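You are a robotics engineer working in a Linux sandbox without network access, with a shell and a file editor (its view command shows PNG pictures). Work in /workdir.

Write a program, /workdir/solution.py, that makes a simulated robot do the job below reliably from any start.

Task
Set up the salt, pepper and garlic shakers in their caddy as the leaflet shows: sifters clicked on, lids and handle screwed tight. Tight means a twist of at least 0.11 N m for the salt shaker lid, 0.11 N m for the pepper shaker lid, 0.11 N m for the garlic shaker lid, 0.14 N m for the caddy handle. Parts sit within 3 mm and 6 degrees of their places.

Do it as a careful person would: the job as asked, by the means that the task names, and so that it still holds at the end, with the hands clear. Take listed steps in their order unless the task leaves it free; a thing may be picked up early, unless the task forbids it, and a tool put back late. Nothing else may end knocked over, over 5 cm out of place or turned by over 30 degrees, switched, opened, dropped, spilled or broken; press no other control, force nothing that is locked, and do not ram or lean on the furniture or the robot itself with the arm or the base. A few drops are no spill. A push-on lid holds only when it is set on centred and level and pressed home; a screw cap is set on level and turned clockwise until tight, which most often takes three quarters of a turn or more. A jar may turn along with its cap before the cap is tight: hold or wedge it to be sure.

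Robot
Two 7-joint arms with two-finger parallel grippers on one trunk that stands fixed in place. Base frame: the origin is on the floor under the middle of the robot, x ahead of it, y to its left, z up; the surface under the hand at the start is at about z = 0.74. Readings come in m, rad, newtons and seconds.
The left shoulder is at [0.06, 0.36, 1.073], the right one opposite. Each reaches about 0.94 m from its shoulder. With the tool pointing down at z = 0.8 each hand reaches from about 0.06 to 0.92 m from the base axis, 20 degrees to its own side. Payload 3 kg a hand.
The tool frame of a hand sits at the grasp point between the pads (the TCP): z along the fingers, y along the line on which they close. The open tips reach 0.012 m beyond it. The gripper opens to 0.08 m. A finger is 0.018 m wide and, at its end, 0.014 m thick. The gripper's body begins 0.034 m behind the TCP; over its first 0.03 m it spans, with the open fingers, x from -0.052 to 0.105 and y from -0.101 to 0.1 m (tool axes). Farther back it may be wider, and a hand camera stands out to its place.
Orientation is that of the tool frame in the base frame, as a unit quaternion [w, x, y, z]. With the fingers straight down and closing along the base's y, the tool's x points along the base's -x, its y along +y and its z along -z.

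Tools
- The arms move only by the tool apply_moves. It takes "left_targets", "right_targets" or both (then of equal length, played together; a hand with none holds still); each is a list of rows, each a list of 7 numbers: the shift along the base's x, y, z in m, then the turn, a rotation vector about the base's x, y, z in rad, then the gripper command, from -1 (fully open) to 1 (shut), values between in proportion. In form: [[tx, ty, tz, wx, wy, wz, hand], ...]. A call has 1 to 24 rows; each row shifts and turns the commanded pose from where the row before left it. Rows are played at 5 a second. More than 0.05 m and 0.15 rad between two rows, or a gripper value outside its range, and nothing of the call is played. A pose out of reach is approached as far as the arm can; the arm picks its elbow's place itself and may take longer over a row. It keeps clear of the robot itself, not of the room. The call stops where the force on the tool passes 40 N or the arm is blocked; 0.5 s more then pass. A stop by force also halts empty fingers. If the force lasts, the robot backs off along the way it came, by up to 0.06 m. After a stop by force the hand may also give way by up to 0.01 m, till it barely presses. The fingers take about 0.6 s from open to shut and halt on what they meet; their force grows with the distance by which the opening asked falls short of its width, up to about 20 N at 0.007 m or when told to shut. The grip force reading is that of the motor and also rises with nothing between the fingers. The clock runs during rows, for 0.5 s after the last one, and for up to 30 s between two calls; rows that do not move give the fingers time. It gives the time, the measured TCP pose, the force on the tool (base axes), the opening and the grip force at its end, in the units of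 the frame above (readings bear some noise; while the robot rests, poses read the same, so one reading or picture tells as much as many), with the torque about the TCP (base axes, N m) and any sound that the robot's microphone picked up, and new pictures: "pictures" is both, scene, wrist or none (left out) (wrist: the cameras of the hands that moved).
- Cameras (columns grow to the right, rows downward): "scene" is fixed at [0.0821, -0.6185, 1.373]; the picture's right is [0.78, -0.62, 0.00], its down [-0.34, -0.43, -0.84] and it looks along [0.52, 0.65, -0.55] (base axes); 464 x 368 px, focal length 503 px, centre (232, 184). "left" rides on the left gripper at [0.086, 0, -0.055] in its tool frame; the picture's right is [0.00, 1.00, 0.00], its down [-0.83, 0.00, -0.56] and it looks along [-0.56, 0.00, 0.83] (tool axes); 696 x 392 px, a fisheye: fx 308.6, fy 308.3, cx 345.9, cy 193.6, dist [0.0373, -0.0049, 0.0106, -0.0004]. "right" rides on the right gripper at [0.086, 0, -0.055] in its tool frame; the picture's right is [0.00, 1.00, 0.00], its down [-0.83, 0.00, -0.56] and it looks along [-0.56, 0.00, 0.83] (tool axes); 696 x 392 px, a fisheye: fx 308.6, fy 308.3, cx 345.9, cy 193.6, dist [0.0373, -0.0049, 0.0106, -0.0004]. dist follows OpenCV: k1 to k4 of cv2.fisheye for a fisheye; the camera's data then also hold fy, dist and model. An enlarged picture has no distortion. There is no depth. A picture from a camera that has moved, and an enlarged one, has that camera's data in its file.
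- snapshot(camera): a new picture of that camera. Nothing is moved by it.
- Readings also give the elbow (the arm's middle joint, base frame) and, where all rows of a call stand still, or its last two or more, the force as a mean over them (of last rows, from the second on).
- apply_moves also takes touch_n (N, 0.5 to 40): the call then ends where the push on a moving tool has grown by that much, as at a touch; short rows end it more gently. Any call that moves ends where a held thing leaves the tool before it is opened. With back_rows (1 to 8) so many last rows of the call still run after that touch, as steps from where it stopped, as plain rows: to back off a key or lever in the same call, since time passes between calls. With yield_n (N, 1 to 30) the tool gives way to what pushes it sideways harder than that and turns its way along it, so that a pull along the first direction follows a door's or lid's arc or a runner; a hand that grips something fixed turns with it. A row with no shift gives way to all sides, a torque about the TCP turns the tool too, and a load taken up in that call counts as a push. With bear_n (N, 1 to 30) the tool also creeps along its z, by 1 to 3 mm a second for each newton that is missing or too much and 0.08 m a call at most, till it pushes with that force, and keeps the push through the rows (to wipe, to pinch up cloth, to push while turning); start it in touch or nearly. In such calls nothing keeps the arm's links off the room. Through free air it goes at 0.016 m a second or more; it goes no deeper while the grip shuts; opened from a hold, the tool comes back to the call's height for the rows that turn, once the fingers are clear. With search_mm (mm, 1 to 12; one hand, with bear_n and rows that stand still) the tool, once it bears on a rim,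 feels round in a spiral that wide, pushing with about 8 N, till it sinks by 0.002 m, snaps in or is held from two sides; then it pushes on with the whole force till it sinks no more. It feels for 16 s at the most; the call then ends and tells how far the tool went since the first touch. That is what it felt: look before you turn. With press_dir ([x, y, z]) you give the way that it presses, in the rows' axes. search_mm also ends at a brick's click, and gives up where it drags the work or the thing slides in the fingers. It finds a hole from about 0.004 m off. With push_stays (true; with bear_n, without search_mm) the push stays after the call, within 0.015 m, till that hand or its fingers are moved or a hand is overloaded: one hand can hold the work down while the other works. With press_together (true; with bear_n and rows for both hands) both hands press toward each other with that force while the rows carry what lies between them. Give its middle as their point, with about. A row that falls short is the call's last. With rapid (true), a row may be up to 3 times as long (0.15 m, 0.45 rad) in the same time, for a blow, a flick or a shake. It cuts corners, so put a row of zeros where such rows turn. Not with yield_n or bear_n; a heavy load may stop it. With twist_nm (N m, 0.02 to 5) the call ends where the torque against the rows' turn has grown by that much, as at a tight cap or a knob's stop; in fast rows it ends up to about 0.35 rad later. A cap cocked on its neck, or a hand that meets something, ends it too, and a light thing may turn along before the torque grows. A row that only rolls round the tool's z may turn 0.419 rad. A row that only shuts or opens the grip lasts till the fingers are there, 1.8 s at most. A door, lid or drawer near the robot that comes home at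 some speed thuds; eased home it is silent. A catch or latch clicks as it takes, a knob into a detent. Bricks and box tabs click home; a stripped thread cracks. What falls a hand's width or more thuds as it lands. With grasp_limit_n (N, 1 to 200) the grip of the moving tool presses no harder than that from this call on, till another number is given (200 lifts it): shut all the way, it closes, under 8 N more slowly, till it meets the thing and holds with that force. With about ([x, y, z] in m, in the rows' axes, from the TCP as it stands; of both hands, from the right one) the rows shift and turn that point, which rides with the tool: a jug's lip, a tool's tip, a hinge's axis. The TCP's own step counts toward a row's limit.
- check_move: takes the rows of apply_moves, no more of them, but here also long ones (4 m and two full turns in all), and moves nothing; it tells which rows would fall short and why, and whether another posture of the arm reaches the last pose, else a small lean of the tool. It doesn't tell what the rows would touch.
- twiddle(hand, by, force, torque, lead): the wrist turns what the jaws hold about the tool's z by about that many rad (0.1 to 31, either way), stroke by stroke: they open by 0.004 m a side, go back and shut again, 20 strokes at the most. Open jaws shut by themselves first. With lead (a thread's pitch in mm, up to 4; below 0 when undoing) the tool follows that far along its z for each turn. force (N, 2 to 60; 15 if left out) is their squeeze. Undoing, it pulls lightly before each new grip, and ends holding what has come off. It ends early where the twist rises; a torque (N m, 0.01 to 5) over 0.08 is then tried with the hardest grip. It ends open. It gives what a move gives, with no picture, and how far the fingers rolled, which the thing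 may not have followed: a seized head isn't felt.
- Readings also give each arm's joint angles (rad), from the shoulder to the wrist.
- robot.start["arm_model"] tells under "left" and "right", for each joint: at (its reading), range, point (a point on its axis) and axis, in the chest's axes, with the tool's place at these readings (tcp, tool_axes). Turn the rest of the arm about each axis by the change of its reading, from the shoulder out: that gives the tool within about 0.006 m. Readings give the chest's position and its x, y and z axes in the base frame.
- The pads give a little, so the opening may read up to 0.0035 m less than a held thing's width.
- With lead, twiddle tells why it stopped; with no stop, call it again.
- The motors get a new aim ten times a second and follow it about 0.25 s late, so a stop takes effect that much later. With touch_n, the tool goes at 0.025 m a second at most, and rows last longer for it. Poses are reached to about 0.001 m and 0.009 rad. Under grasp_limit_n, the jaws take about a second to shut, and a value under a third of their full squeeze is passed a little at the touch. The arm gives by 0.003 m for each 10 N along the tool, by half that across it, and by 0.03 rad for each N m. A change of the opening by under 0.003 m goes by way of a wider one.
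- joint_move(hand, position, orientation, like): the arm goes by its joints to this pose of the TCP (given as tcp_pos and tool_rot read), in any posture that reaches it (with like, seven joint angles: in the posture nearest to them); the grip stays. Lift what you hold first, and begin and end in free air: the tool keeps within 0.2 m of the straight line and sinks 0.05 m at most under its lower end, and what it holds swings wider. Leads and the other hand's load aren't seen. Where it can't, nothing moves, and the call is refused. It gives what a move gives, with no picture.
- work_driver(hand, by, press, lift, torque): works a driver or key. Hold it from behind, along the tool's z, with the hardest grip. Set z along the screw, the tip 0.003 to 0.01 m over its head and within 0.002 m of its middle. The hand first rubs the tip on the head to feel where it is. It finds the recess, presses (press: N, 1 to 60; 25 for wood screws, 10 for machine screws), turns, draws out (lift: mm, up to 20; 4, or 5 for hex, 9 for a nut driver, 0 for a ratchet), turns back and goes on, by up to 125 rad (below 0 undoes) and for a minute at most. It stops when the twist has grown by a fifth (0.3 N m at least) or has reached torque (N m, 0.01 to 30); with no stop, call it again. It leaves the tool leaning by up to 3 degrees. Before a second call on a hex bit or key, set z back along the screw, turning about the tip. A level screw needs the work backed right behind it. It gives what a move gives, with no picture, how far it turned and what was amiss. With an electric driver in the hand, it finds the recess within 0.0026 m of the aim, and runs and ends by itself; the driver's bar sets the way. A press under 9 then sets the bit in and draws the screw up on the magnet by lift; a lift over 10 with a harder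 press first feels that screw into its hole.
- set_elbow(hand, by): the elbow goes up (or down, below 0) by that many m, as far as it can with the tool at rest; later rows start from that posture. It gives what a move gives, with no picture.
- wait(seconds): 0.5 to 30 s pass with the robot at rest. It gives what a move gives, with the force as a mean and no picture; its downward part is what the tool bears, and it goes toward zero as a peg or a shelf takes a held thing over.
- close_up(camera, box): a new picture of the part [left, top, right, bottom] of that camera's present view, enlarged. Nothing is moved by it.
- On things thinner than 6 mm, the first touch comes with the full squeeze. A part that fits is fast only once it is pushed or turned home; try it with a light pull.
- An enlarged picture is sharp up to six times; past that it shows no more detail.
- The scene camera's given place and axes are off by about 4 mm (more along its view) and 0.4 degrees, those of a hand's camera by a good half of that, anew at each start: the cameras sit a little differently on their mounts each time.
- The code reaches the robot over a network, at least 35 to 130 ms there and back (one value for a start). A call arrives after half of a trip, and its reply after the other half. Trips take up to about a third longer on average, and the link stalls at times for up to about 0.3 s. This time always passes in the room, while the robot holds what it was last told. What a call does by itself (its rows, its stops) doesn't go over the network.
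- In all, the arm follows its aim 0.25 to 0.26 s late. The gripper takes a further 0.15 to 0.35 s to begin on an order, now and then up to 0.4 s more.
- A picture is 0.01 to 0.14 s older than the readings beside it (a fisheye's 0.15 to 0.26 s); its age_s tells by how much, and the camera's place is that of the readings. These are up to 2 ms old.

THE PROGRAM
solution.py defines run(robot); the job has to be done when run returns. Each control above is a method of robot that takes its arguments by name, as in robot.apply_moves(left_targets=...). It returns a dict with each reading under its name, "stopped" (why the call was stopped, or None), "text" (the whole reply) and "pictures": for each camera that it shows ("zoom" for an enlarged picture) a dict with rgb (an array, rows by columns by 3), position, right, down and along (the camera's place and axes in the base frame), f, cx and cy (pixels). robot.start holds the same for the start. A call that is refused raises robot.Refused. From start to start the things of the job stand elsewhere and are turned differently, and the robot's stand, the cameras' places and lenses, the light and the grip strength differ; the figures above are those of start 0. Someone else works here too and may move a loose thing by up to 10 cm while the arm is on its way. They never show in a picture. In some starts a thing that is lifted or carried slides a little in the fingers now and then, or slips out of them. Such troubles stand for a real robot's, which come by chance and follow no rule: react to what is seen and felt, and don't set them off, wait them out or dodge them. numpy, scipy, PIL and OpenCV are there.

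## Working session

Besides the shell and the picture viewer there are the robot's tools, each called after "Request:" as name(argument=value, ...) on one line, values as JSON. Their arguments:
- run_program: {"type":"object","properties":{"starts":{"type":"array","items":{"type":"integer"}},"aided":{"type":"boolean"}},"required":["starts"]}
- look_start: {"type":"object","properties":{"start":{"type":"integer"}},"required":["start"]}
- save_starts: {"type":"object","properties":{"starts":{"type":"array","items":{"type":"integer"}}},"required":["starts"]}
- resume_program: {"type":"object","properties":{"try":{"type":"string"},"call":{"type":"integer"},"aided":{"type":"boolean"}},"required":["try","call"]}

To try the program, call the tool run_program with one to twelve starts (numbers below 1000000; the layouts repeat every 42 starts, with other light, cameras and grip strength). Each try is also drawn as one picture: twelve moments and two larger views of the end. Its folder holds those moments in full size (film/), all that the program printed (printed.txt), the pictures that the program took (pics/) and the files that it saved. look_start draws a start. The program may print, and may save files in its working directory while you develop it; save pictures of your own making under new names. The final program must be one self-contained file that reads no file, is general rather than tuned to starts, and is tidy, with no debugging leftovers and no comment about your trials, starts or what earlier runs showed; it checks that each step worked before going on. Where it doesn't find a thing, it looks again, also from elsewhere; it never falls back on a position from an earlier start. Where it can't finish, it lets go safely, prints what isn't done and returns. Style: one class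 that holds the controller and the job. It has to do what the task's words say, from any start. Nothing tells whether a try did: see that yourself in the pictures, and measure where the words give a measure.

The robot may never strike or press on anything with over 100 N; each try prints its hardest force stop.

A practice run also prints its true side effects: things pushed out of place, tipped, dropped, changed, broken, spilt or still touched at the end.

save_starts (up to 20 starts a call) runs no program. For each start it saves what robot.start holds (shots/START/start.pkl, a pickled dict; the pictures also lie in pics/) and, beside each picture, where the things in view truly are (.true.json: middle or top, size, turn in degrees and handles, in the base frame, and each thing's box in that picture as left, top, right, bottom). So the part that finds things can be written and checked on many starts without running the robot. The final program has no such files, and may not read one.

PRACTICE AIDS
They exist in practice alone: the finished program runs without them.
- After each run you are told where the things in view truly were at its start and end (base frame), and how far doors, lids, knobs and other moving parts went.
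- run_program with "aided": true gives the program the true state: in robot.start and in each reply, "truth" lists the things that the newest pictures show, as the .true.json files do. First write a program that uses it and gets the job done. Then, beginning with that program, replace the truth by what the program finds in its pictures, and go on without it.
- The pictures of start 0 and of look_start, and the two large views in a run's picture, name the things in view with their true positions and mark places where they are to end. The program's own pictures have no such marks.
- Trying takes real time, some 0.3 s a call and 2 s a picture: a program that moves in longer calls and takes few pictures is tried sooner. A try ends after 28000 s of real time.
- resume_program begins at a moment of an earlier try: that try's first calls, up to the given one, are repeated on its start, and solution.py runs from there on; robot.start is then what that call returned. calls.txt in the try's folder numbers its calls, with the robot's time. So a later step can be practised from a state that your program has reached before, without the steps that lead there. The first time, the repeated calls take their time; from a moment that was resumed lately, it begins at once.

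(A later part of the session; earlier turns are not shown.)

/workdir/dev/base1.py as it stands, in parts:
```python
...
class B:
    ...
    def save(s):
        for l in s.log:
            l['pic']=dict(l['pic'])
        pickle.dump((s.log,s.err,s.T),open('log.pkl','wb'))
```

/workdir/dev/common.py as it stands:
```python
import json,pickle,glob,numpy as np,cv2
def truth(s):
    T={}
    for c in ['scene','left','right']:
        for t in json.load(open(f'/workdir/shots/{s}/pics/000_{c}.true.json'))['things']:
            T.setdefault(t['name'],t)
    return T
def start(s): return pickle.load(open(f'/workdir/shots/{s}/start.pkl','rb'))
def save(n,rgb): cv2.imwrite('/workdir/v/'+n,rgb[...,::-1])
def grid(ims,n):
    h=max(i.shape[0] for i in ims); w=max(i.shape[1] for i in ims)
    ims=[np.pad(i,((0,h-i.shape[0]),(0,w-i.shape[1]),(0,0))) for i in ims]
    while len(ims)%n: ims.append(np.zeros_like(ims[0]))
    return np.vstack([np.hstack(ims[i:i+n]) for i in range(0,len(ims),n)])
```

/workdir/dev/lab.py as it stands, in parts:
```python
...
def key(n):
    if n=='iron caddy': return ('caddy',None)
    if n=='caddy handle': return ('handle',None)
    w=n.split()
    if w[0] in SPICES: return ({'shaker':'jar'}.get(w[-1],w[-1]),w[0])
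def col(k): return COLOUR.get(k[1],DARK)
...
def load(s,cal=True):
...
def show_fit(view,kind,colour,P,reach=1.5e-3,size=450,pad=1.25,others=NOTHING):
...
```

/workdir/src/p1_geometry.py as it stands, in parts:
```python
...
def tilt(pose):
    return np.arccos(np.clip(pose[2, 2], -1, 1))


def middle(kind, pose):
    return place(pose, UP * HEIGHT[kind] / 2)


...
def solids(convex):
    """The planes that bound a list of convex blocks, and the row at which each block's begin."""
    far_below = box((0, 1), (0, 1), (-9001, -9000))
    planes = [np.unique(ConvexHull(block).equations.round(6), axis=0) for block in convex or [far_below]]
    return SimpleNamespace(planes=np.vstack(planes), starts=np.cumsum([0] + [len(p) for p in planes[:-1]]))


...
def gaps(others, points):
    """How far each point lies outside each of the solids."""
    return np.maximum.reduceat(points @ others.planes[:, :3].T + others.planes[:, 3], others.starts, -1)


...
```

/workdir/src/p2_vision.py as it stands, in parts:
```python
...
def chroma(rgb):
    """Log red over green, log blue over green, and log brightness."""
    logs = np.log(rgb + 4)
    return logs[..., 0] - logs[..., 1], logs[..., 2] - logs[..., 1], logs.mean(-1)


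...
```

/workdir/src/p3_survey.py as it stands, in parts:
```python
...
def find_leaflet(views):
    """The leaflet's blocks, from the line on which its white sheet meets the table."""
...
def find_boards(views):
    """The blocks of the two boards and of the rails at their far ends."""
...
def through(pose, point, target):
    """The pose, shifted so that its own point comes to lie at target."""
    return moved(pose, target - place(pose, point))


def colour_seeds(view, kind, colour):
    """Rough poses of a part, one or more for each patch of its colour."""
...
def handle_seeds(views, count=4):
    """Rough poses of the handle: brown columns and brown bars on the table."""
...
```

View /workdir/v/a.png

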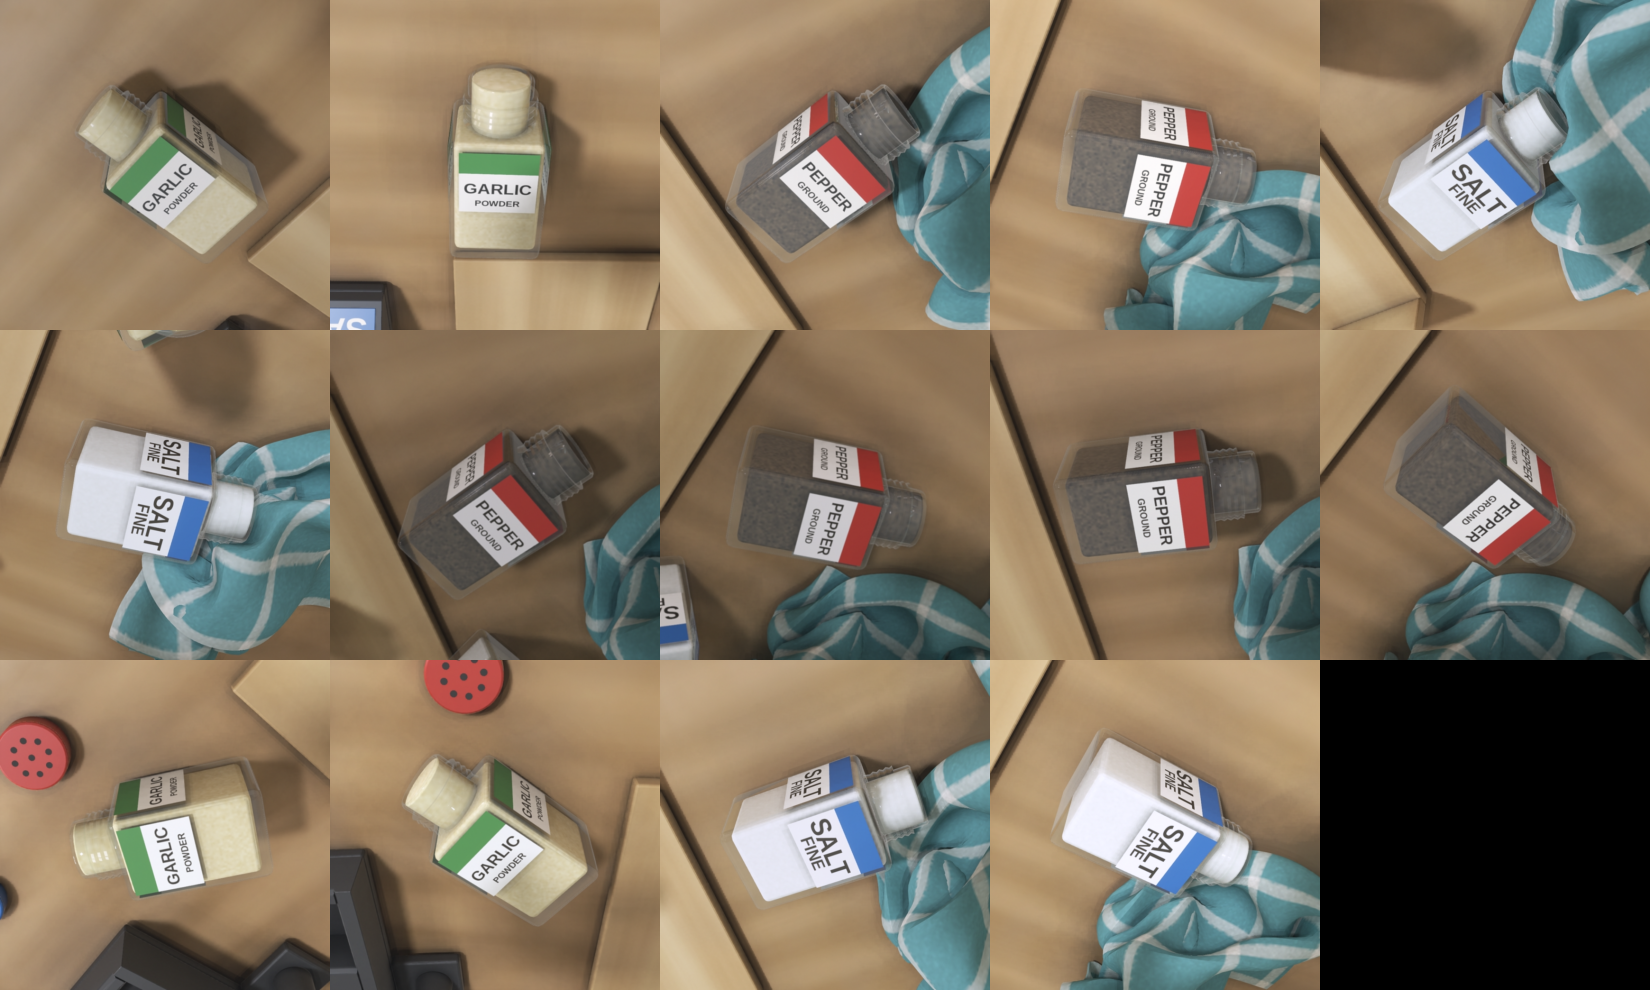

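```bash
cd /workdir/dev && cat > t18.py <<'E'
from lab import *
import sys
def near(kind,a,b,d=0.004,ang=0.15):
    return np.linalg.norm(middle(kind,a)-middle(kind,b))<d and a[:3,2]@b[:3,2]>np.cos(ang)
for s in (map(int,sys.argv[1:]) if sys.argv[1:] else S):
    log,T,M=load(s)
    V=[l['view'] for l in log if l['tag']=='survey']
    t0=time.time()
    leaf=find_leaflet(V); slabs,rails=find_boards(V); L=solids(leaf); O=solids(leaf+rails)
    t1=time.time()
    print('start',s,'furn %.1fs'%(t1-t0))
    for n,t in T.items():
        k=key(n)
        if not k: continue
        t1=time.time()
        kind,c=k[0],col(k)
        seeds=handle_seeds(V) if kind=='handle' else [p for v in V for p in colour_seeds(v,kind,c)]
        seeds=[p for p in seeds if gaps(L,middle(kind,p))[0]>0.005 and middle(kind,p)[0]<1.0 and abs(middle(kind,p)[1])<0.65]
        R=[];tried=[]
        for p in seeds:
            if any(near(kind,p,q) and (kind!='caddy' or p[:3,0]@q[:3,0]>0) for q in tried): continue
            tried.append(p)
            q,sh,cn=fit(V,kind,c,p,(8,6,4,3,2,1.5),O,LEVEL if kind=='caddy' else LOOSE)
            tried.append(q)
            R.append((cn/(cn/max(sh,1e-6)+20),sh,cn,np.linalg.norm(middle(kind,q)-t['centre'])*1e3,np.degrees(tilt(q))))
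        R.sort(reverse=True)
        good=[r for r in R if r[3]<4 and abs(r[4]-t['tilt'])<12]; bad=[r for r in R if r[3]>=8 or abs(r[4]-t['tilt'])>30]
        f=lambda r: '%.2f n%3.0f e%5.1f t%3.0f'%(r[0][0],*r[0][2:]) if r else '-'
        flag='' if good and (not bad or good[0][0]>bad[0][0]+.1) else '<<<<'
        print('  %-18s t%2.0f seeds %2d/%2d %.1fs good %s | bad %s %s'%(n,t['tilt'],len(R),len(seeds),time.time()-t1,f(good),f(bad),flag))
E
OMP_NUM_THREADS=1 OPENBLAS_NUM_THREADS=1 python t18.py 0 2 10 11 16 19 > /tmp/a.txt & OMP_NUM_THREADS=1 OPENBLAS_NUM_THREADS=1 python t18.py 23 25 30 34 35 41 > /tmp/b.txt; wait; head -36 /tmp/a.txt; echo; cat /tmp/a.txt /tmp/b.txt | grep -E "start|<<<" | tail -n +4
```

```text
start 0 furn 2.5s
  iron caddy         t 0 seeds 46/67 1.9s good 0.72 n1160 e  1.6 t  0 | bad 0.20 n137 e197.4 t  0 
  salt shaker        t 0 seeds 93/101 2.2s good 0.53 n167 e  2.3 t  4 | bad 0.25 n 78 e 17.6 t 21 
  pepper shaker      t90 seeds 93/94 2.5s good 0.59 n191 e  2.7 t 91 | bad 0.63 n201 e 27.6 t 89 <<<<
  garlic shaker      t90 seeds 113/114 2.8s good 0.80 n264 e  2.5 t 90 | bad 0.81 n268 e 29.2 t 90 <<<<
  salt sifter        t27 seeds 11/13 0.3s good 0.65 n162 e  1.1 t 21 | bad 0.32 n 96 e241.9 t 36 
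  salt shaker lid    t 0 seeds 12/13 0.3s good 0.69 n260 e  1.5 t  2 | bad 0.24 n 74 e350.6 t 33 
  pepper sifter      t 0 seeds 17/17 0.4s good 0.70 n173 e  1.5 t  1 | bad 0.36 n 83 e455.7 t 68 
  pepper shaker lid  t 0 seeds 14/17 0.4s good 0.74 n287 e  1.3 t  2 | bad 0.24 n 76 e257.1 t 40 
  garlic sifter      t 0 seeds 13/16 0.3s good 0.71 n198 e  1.0 t  0 | bad 0.32 n 91 e338.2 t 29 
  garlic shaker lid  t 0 seeds 15/16 0.3s good 0.65 n214 e  2.2 t  3 | bad 0.29 n 98 e199.4 t 49 
  caddy handle       t 0 seeds 27/28 1.3s good 0.83 n371 e  1.1 t  0 | bad 0.35 n173 e239.2 t 90 
start 2 furn 2.2s
  iron caddy         t 0 seeds 36/59 1.6s good 0.75 n1236 e  1.4 t  0 | bad 0.20 n134 e203.1 t  0 
  salt shaker        t87 seeds 102/106 2.5s good 0.59 n202 e  1.4 t 88 | bad 0.60 n206 e 28.3 t 94 <<<<
  pepper shaker      t 0 seeds 87/93 2.1s good 0.71 n153 e  0.7 t  1 | bad 0.33 n 67 e 20.1 t 21 
  garlic shaker      t12 seeds 89/92 2.2s good 0.56 n131 e  1.2 t 12 | bad 0.21 n 49 e 14.8 t 11 
  salt sifter        t 0 seeds 13/17 0.3s good 0.71 n258 e  1.1 t  2 | bad 0.34 n 83 e134.1 t 50 
  salt shaker lid    t 0 seeds 14/17 0.4s good 0.89 n270 e  0.5 t  1 | bad 0.27 n 91 e421.0 t 37 
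  pepper sifter      t 0 seeds 10/14 0.3s good 0.60 n159 e  0.8 t  1 | bad 0.37 n 92 e179.0 t 60 
  pepper shaker lid  t 0 seeds 12/14 0.3s good 0.73 n282 e  0.4 t  2 | bad 0.25 n 80 e 75.9 t 16 
  garlic sifter      t 0 seeds 11/16 0.3s good 0.68 n158 e  1.2 t  2 | bad 0.26 n 65 e472.9 t  9 
  garlic shaker lid  t 0 seeds 13/15 0.3s good 0.60 n176 e  1.2 t  3 | bad 0.30 n 72 e473.7 t  7 
  caddy handle       t 0 seeds 28/28 1.3s good 0.65 n350 e  1.0 t  0 | bad 0.33 n195 e430.2 t 92 
start 10 furn 2.0s
  iron caddy         t 0 seeds 39/55 1.6s good 0.58 n759 e  2.2 t  0 | bad 0.19 n175 e275.1 t  0 
  salt shaker        t 0 seeds 99/106 2.5s good 0.33 n126 e  1.7 t  2 | bad 0.36 n140 e 10.4 t  2 <<<<
  pepper shaker      t 0 seeds 104/118 2.4s good 0.54 n188 e  2.0 t  1 | bad 0.42 n132 e 19.5 t171 
  garlic shaker      t15 seeds 94/96 2.2s good 0.34 n 89 e  2.1 t 14 | bad 0.30 n 66 e 50.5 t167 <<<<
  salt sifter        t 0 seeds  8/15 0.2s good 0.75 n272 e  2.5 t  3 | bad 0.28 n 81 e199.3 t 11 
  salt shaker lid    t 0 seeds 14/15 0.4s good 0.73 n240 e  2.1 t  1 | bad 0.24 n102 e204.6 t  5 
  pepper sifter      t25 seeds  7/14 0.2s good - | bad 0.28 n 75 e344.9 t 17 <<<<
  pepper shaker lid  t 0 seeds 12/14 0.3s good 0.77 n239 e  2.3 t  2 | bad 0.21 n 72 e335.0 t 28 
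  garlic sifter      t 0 seeds  9/12 0.2s good 0.56 n140 e  3.2 t  3 | bad 0.24 n 72 e221.0 t 16 
  garlic shaker lid  t 0 seeds 11/12 0.3s good 0.67 n248 e  1.4 t  4 | bad 0.28 n 83 e222.1 t 30 
  caddy handle       t89 seeds 27/28 1.4s good - | bad 0.41 n236 e 10.7 t 95 <<<<

start 2 furn 2.2s
  salt shaker        t87 seeds 102/106 2.5s good 0.59 n202 e  1.4 t 88 | bad 0.60 n206 e 28.3 t 94 <<<<
start 10 furn 2.0s
  salt shaker        t 0 seeds 99/106 2.5s good 0.33 n126 e  1.7 t  2 | bad 0.36 n140 e 10.4 t  2 <<<<
  garlic shaker      t15 seeds 94/96 2.2s good 0.34 n 89 e  2.1 t 14 | bad 0.30 n 66 e 50.5 t167 <<<<
  pepper sifter      t25 seeds  7/14 0.2s good - | bad 0.28 n 75 e344.9 t 17 <<<<
  caddy handle       t89 seeds 27/28 1.4s good - | bad 0.41 n236 e 10.7 t 95 <<<<
start 11 furn 2.2s
start 16 furn 2.2s
start 19 furn 2.3s
  pepper shaker      t90 seeds 95/99 2.3s good 0.77 n181 e  1.0 t 89 | bad 0.76 n179 e 28.5 t 90 <<<<
start 23 furn 2.4s
  garlic shaker      t 0 seeds 102/102 2.5s good 0.36 n107 e  2.0 t  2 | bad 0.26 n 67 e 33.6 t172 <<<<
start 25 furn 2.2s
start 30 furn 2.1s
  pepper shaker      t90 seeds 91/93 2.0s good 0.78 n129 e  2.0 t 89 | bad 0.79 n130 e 28.9 t 89 <<<<
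start 34 furn 2.2s
  garlic shaker      t90 seeds 122/130 3.2s good 0.45 n203 e  1.1 t 91 | bad 0.44 n200 e 27.3 t 88 <<<<
start 35 furn 2.3s
  salt shaker        t90 seeds 88/92 2.1s good 0.61 n209 e  1.4 t 91 | bad 0.61 n210 e 28.6 t 90 <<<<
start 41 furn 2.3s
  garlic shaker      t18 seeds 111/113 2.6s good 0.36 n 95 e  0.8 t 18 | bad 0.39 n 65 e623.0 t119 <<<<
  caddy handle       t89 seeds 27/28 1.4s good - | bad 0.40 n203 e  9.8 t 98 <<<<
```

```bash
cd /workdir/dev && cat > t19.py <<'E'
from lab import *
import sys
ims=[]
for s,n in [(10,'salt shaker'),(10,'garlic shaker'),(23,'garlic shaker'),(41,'garlic shaker'),(10,'pepper sifter'),(10,'caddy handle'),(41,'caddy handle')]:
    log,T,M=load(s); t=T[n]; k=key(n); kind,c=k[0],col(k)
    V=[l['view'] for l in log if l['tag']=='survey']
    seeds=handle_seeds(V) if kind=='handle' else [p for v in V for p in colour_seeds(v,kind,c)]
    R=[fit(V,kind,c,p,(8,6,4,3,2,1.5)) for p in seeds]
    R=[r for r in R if np.linalg.norm(middle(kind,r[0])-t['centre'])<(0.004 if kind=='jar' else 0.03)]
    P=max(R,key=lambda r:r[2])[0] if R else through(np.eye(4),UP*HEIGHT[kind]/2,np.array(t['centre']))
    print(s,n,len(R),middle(kind,P),t['centre'])
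    ims+=[show_fit(v,kind,c,P,size=250,pad=1.1 if kind!='sifter' else 2) for v in V]
save('a.png',grid(ims,6))
E
python t19.py
```

```text
10 salt shaker 3 [0.6326 0.1979 0.7947] [0.634, 0.197, 0.795]
10 garlic shaker 8 [0.516  0.2076 0.7914] [0.518, 0.208, 0.792]
23 garlic shaker 3 [0.4816 0.2021 0.7841] [0.482, 0.202, 0.786]
41 garlic shaker 6 [0.5696 0.2724 0.7902] [0.569, 0.272, 0.79]
10 pepper sifter 5 [ 0.7627 -0.303   0.7471] [0.762, -0.303, 0.752]
10 caddy handle 13 [ 0.6474 -0.372   0.7559] [0.642, -0.372, 0.754]
41 caddy handle 13 [ 0.6448 -0.4094  0.7521] [0.637, -0.415, 0.754]
```

View /workdir/v/a.png

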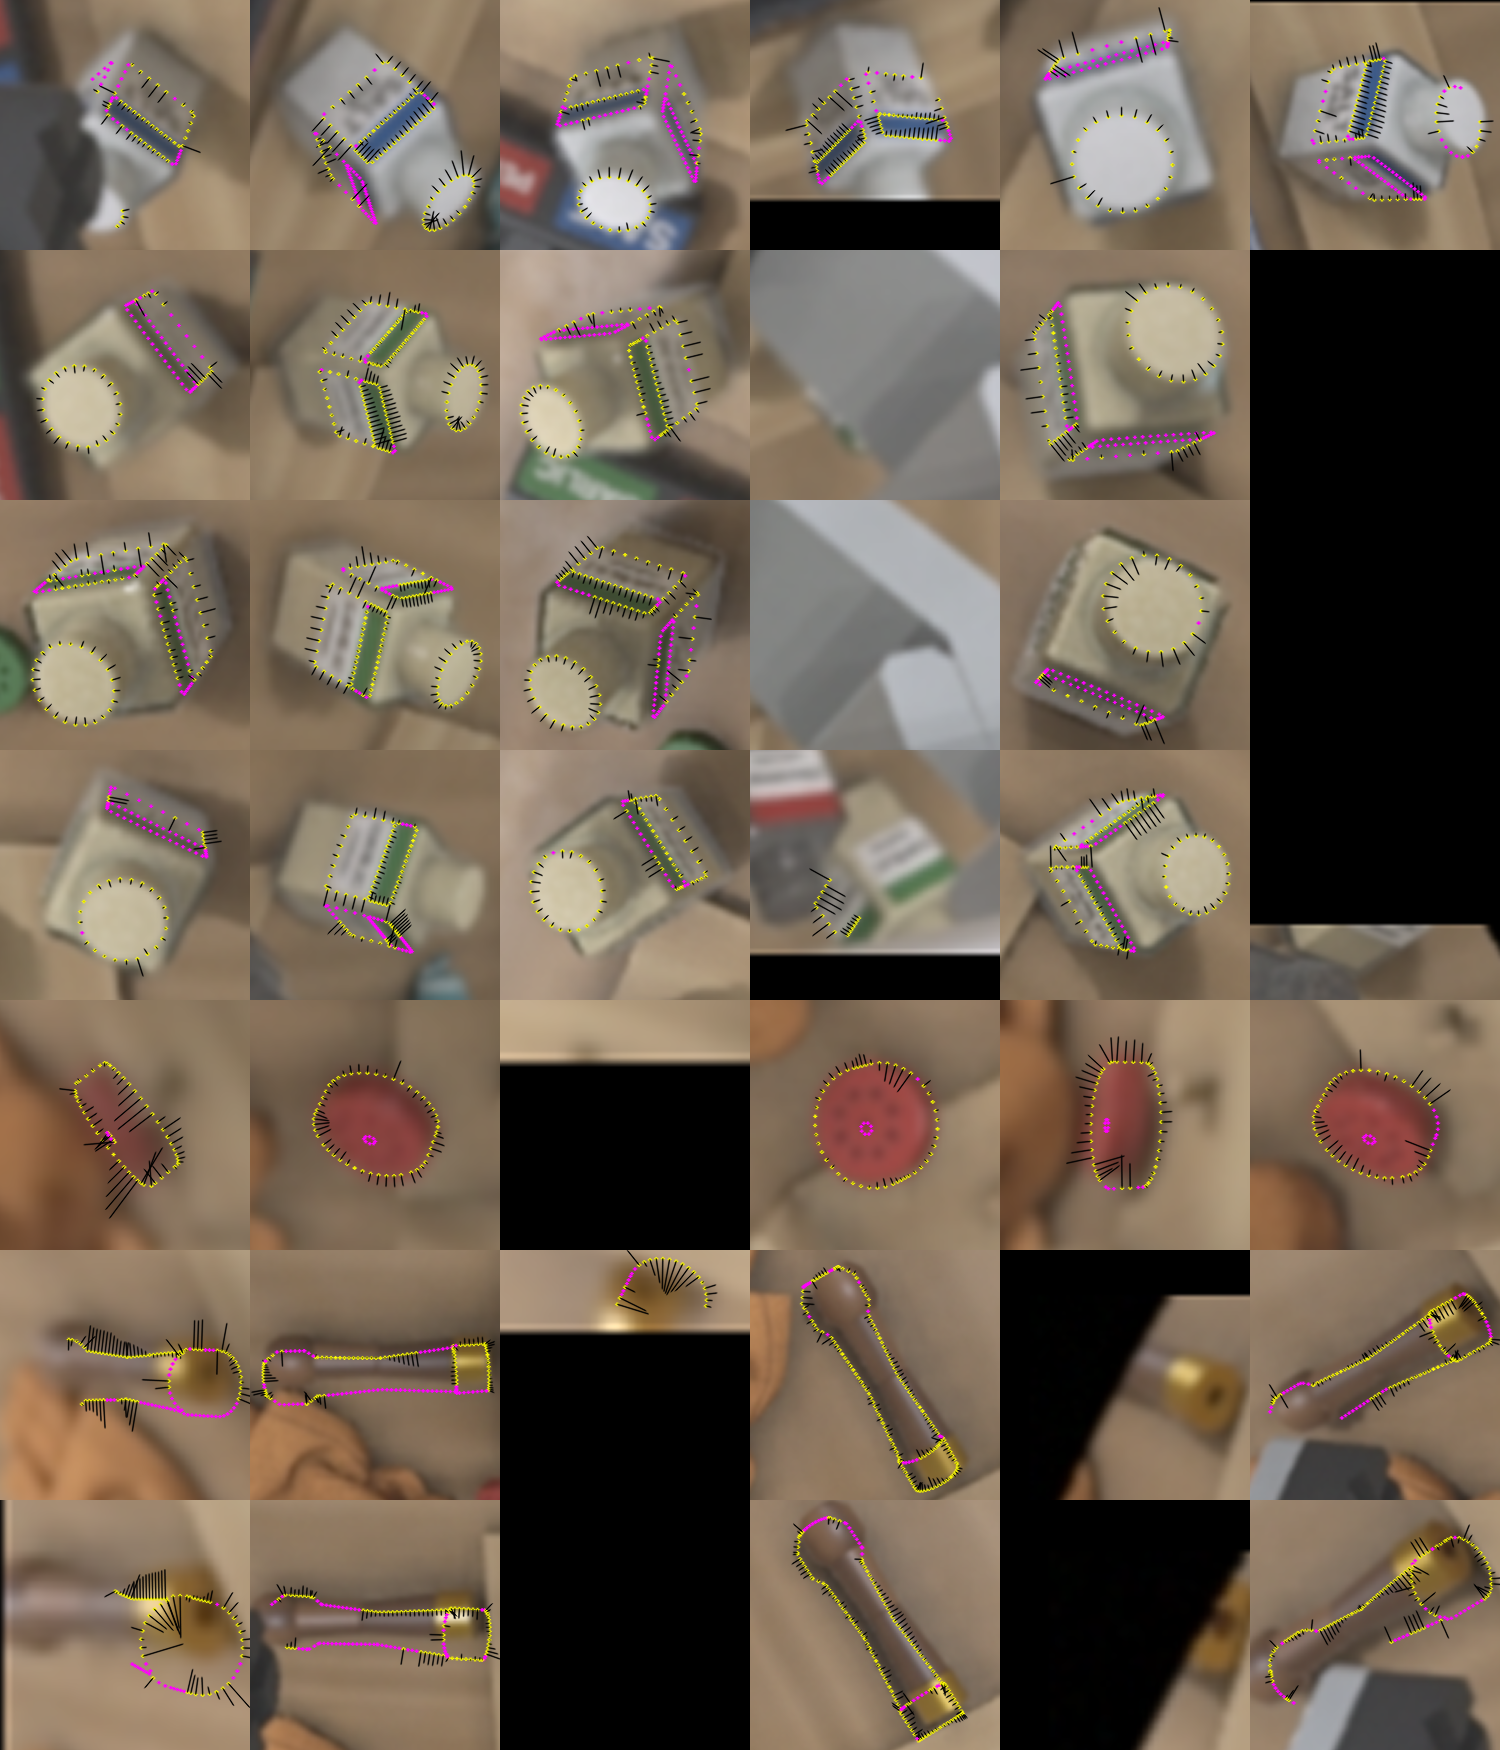

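```bash
cd /workdir/dev && cat > t20.py <<'E'
from lab import *
ims=[]
g=lambda x,lo,hi: np.repeat(np.clip((x-lo)/(hi-lo)*255,0,255).astype('u1')[...,None],3,2)
for s in [10,25,41,0,23]:
    log,T,M=load(s)
    for l in [l for l in log if l['tag']=='caddy handle'][:2 if s in(10,41) else 1]:
        v=l['view']; a,b,li=chroma(v.rgb)
        ims+=[cv2.resize(i,(260,260),interpolation=cv2.INTER_AREA) for i in (np.clip(v.rgb,0,255).astype('u1'),g(a,0,.6),g(b,-.8,0),g(a+b,-.4,.3),g(li,3.3,5.3))]
save('a.png',grid(ims,5))
E
python t20.py
```

```text
(no output)
```

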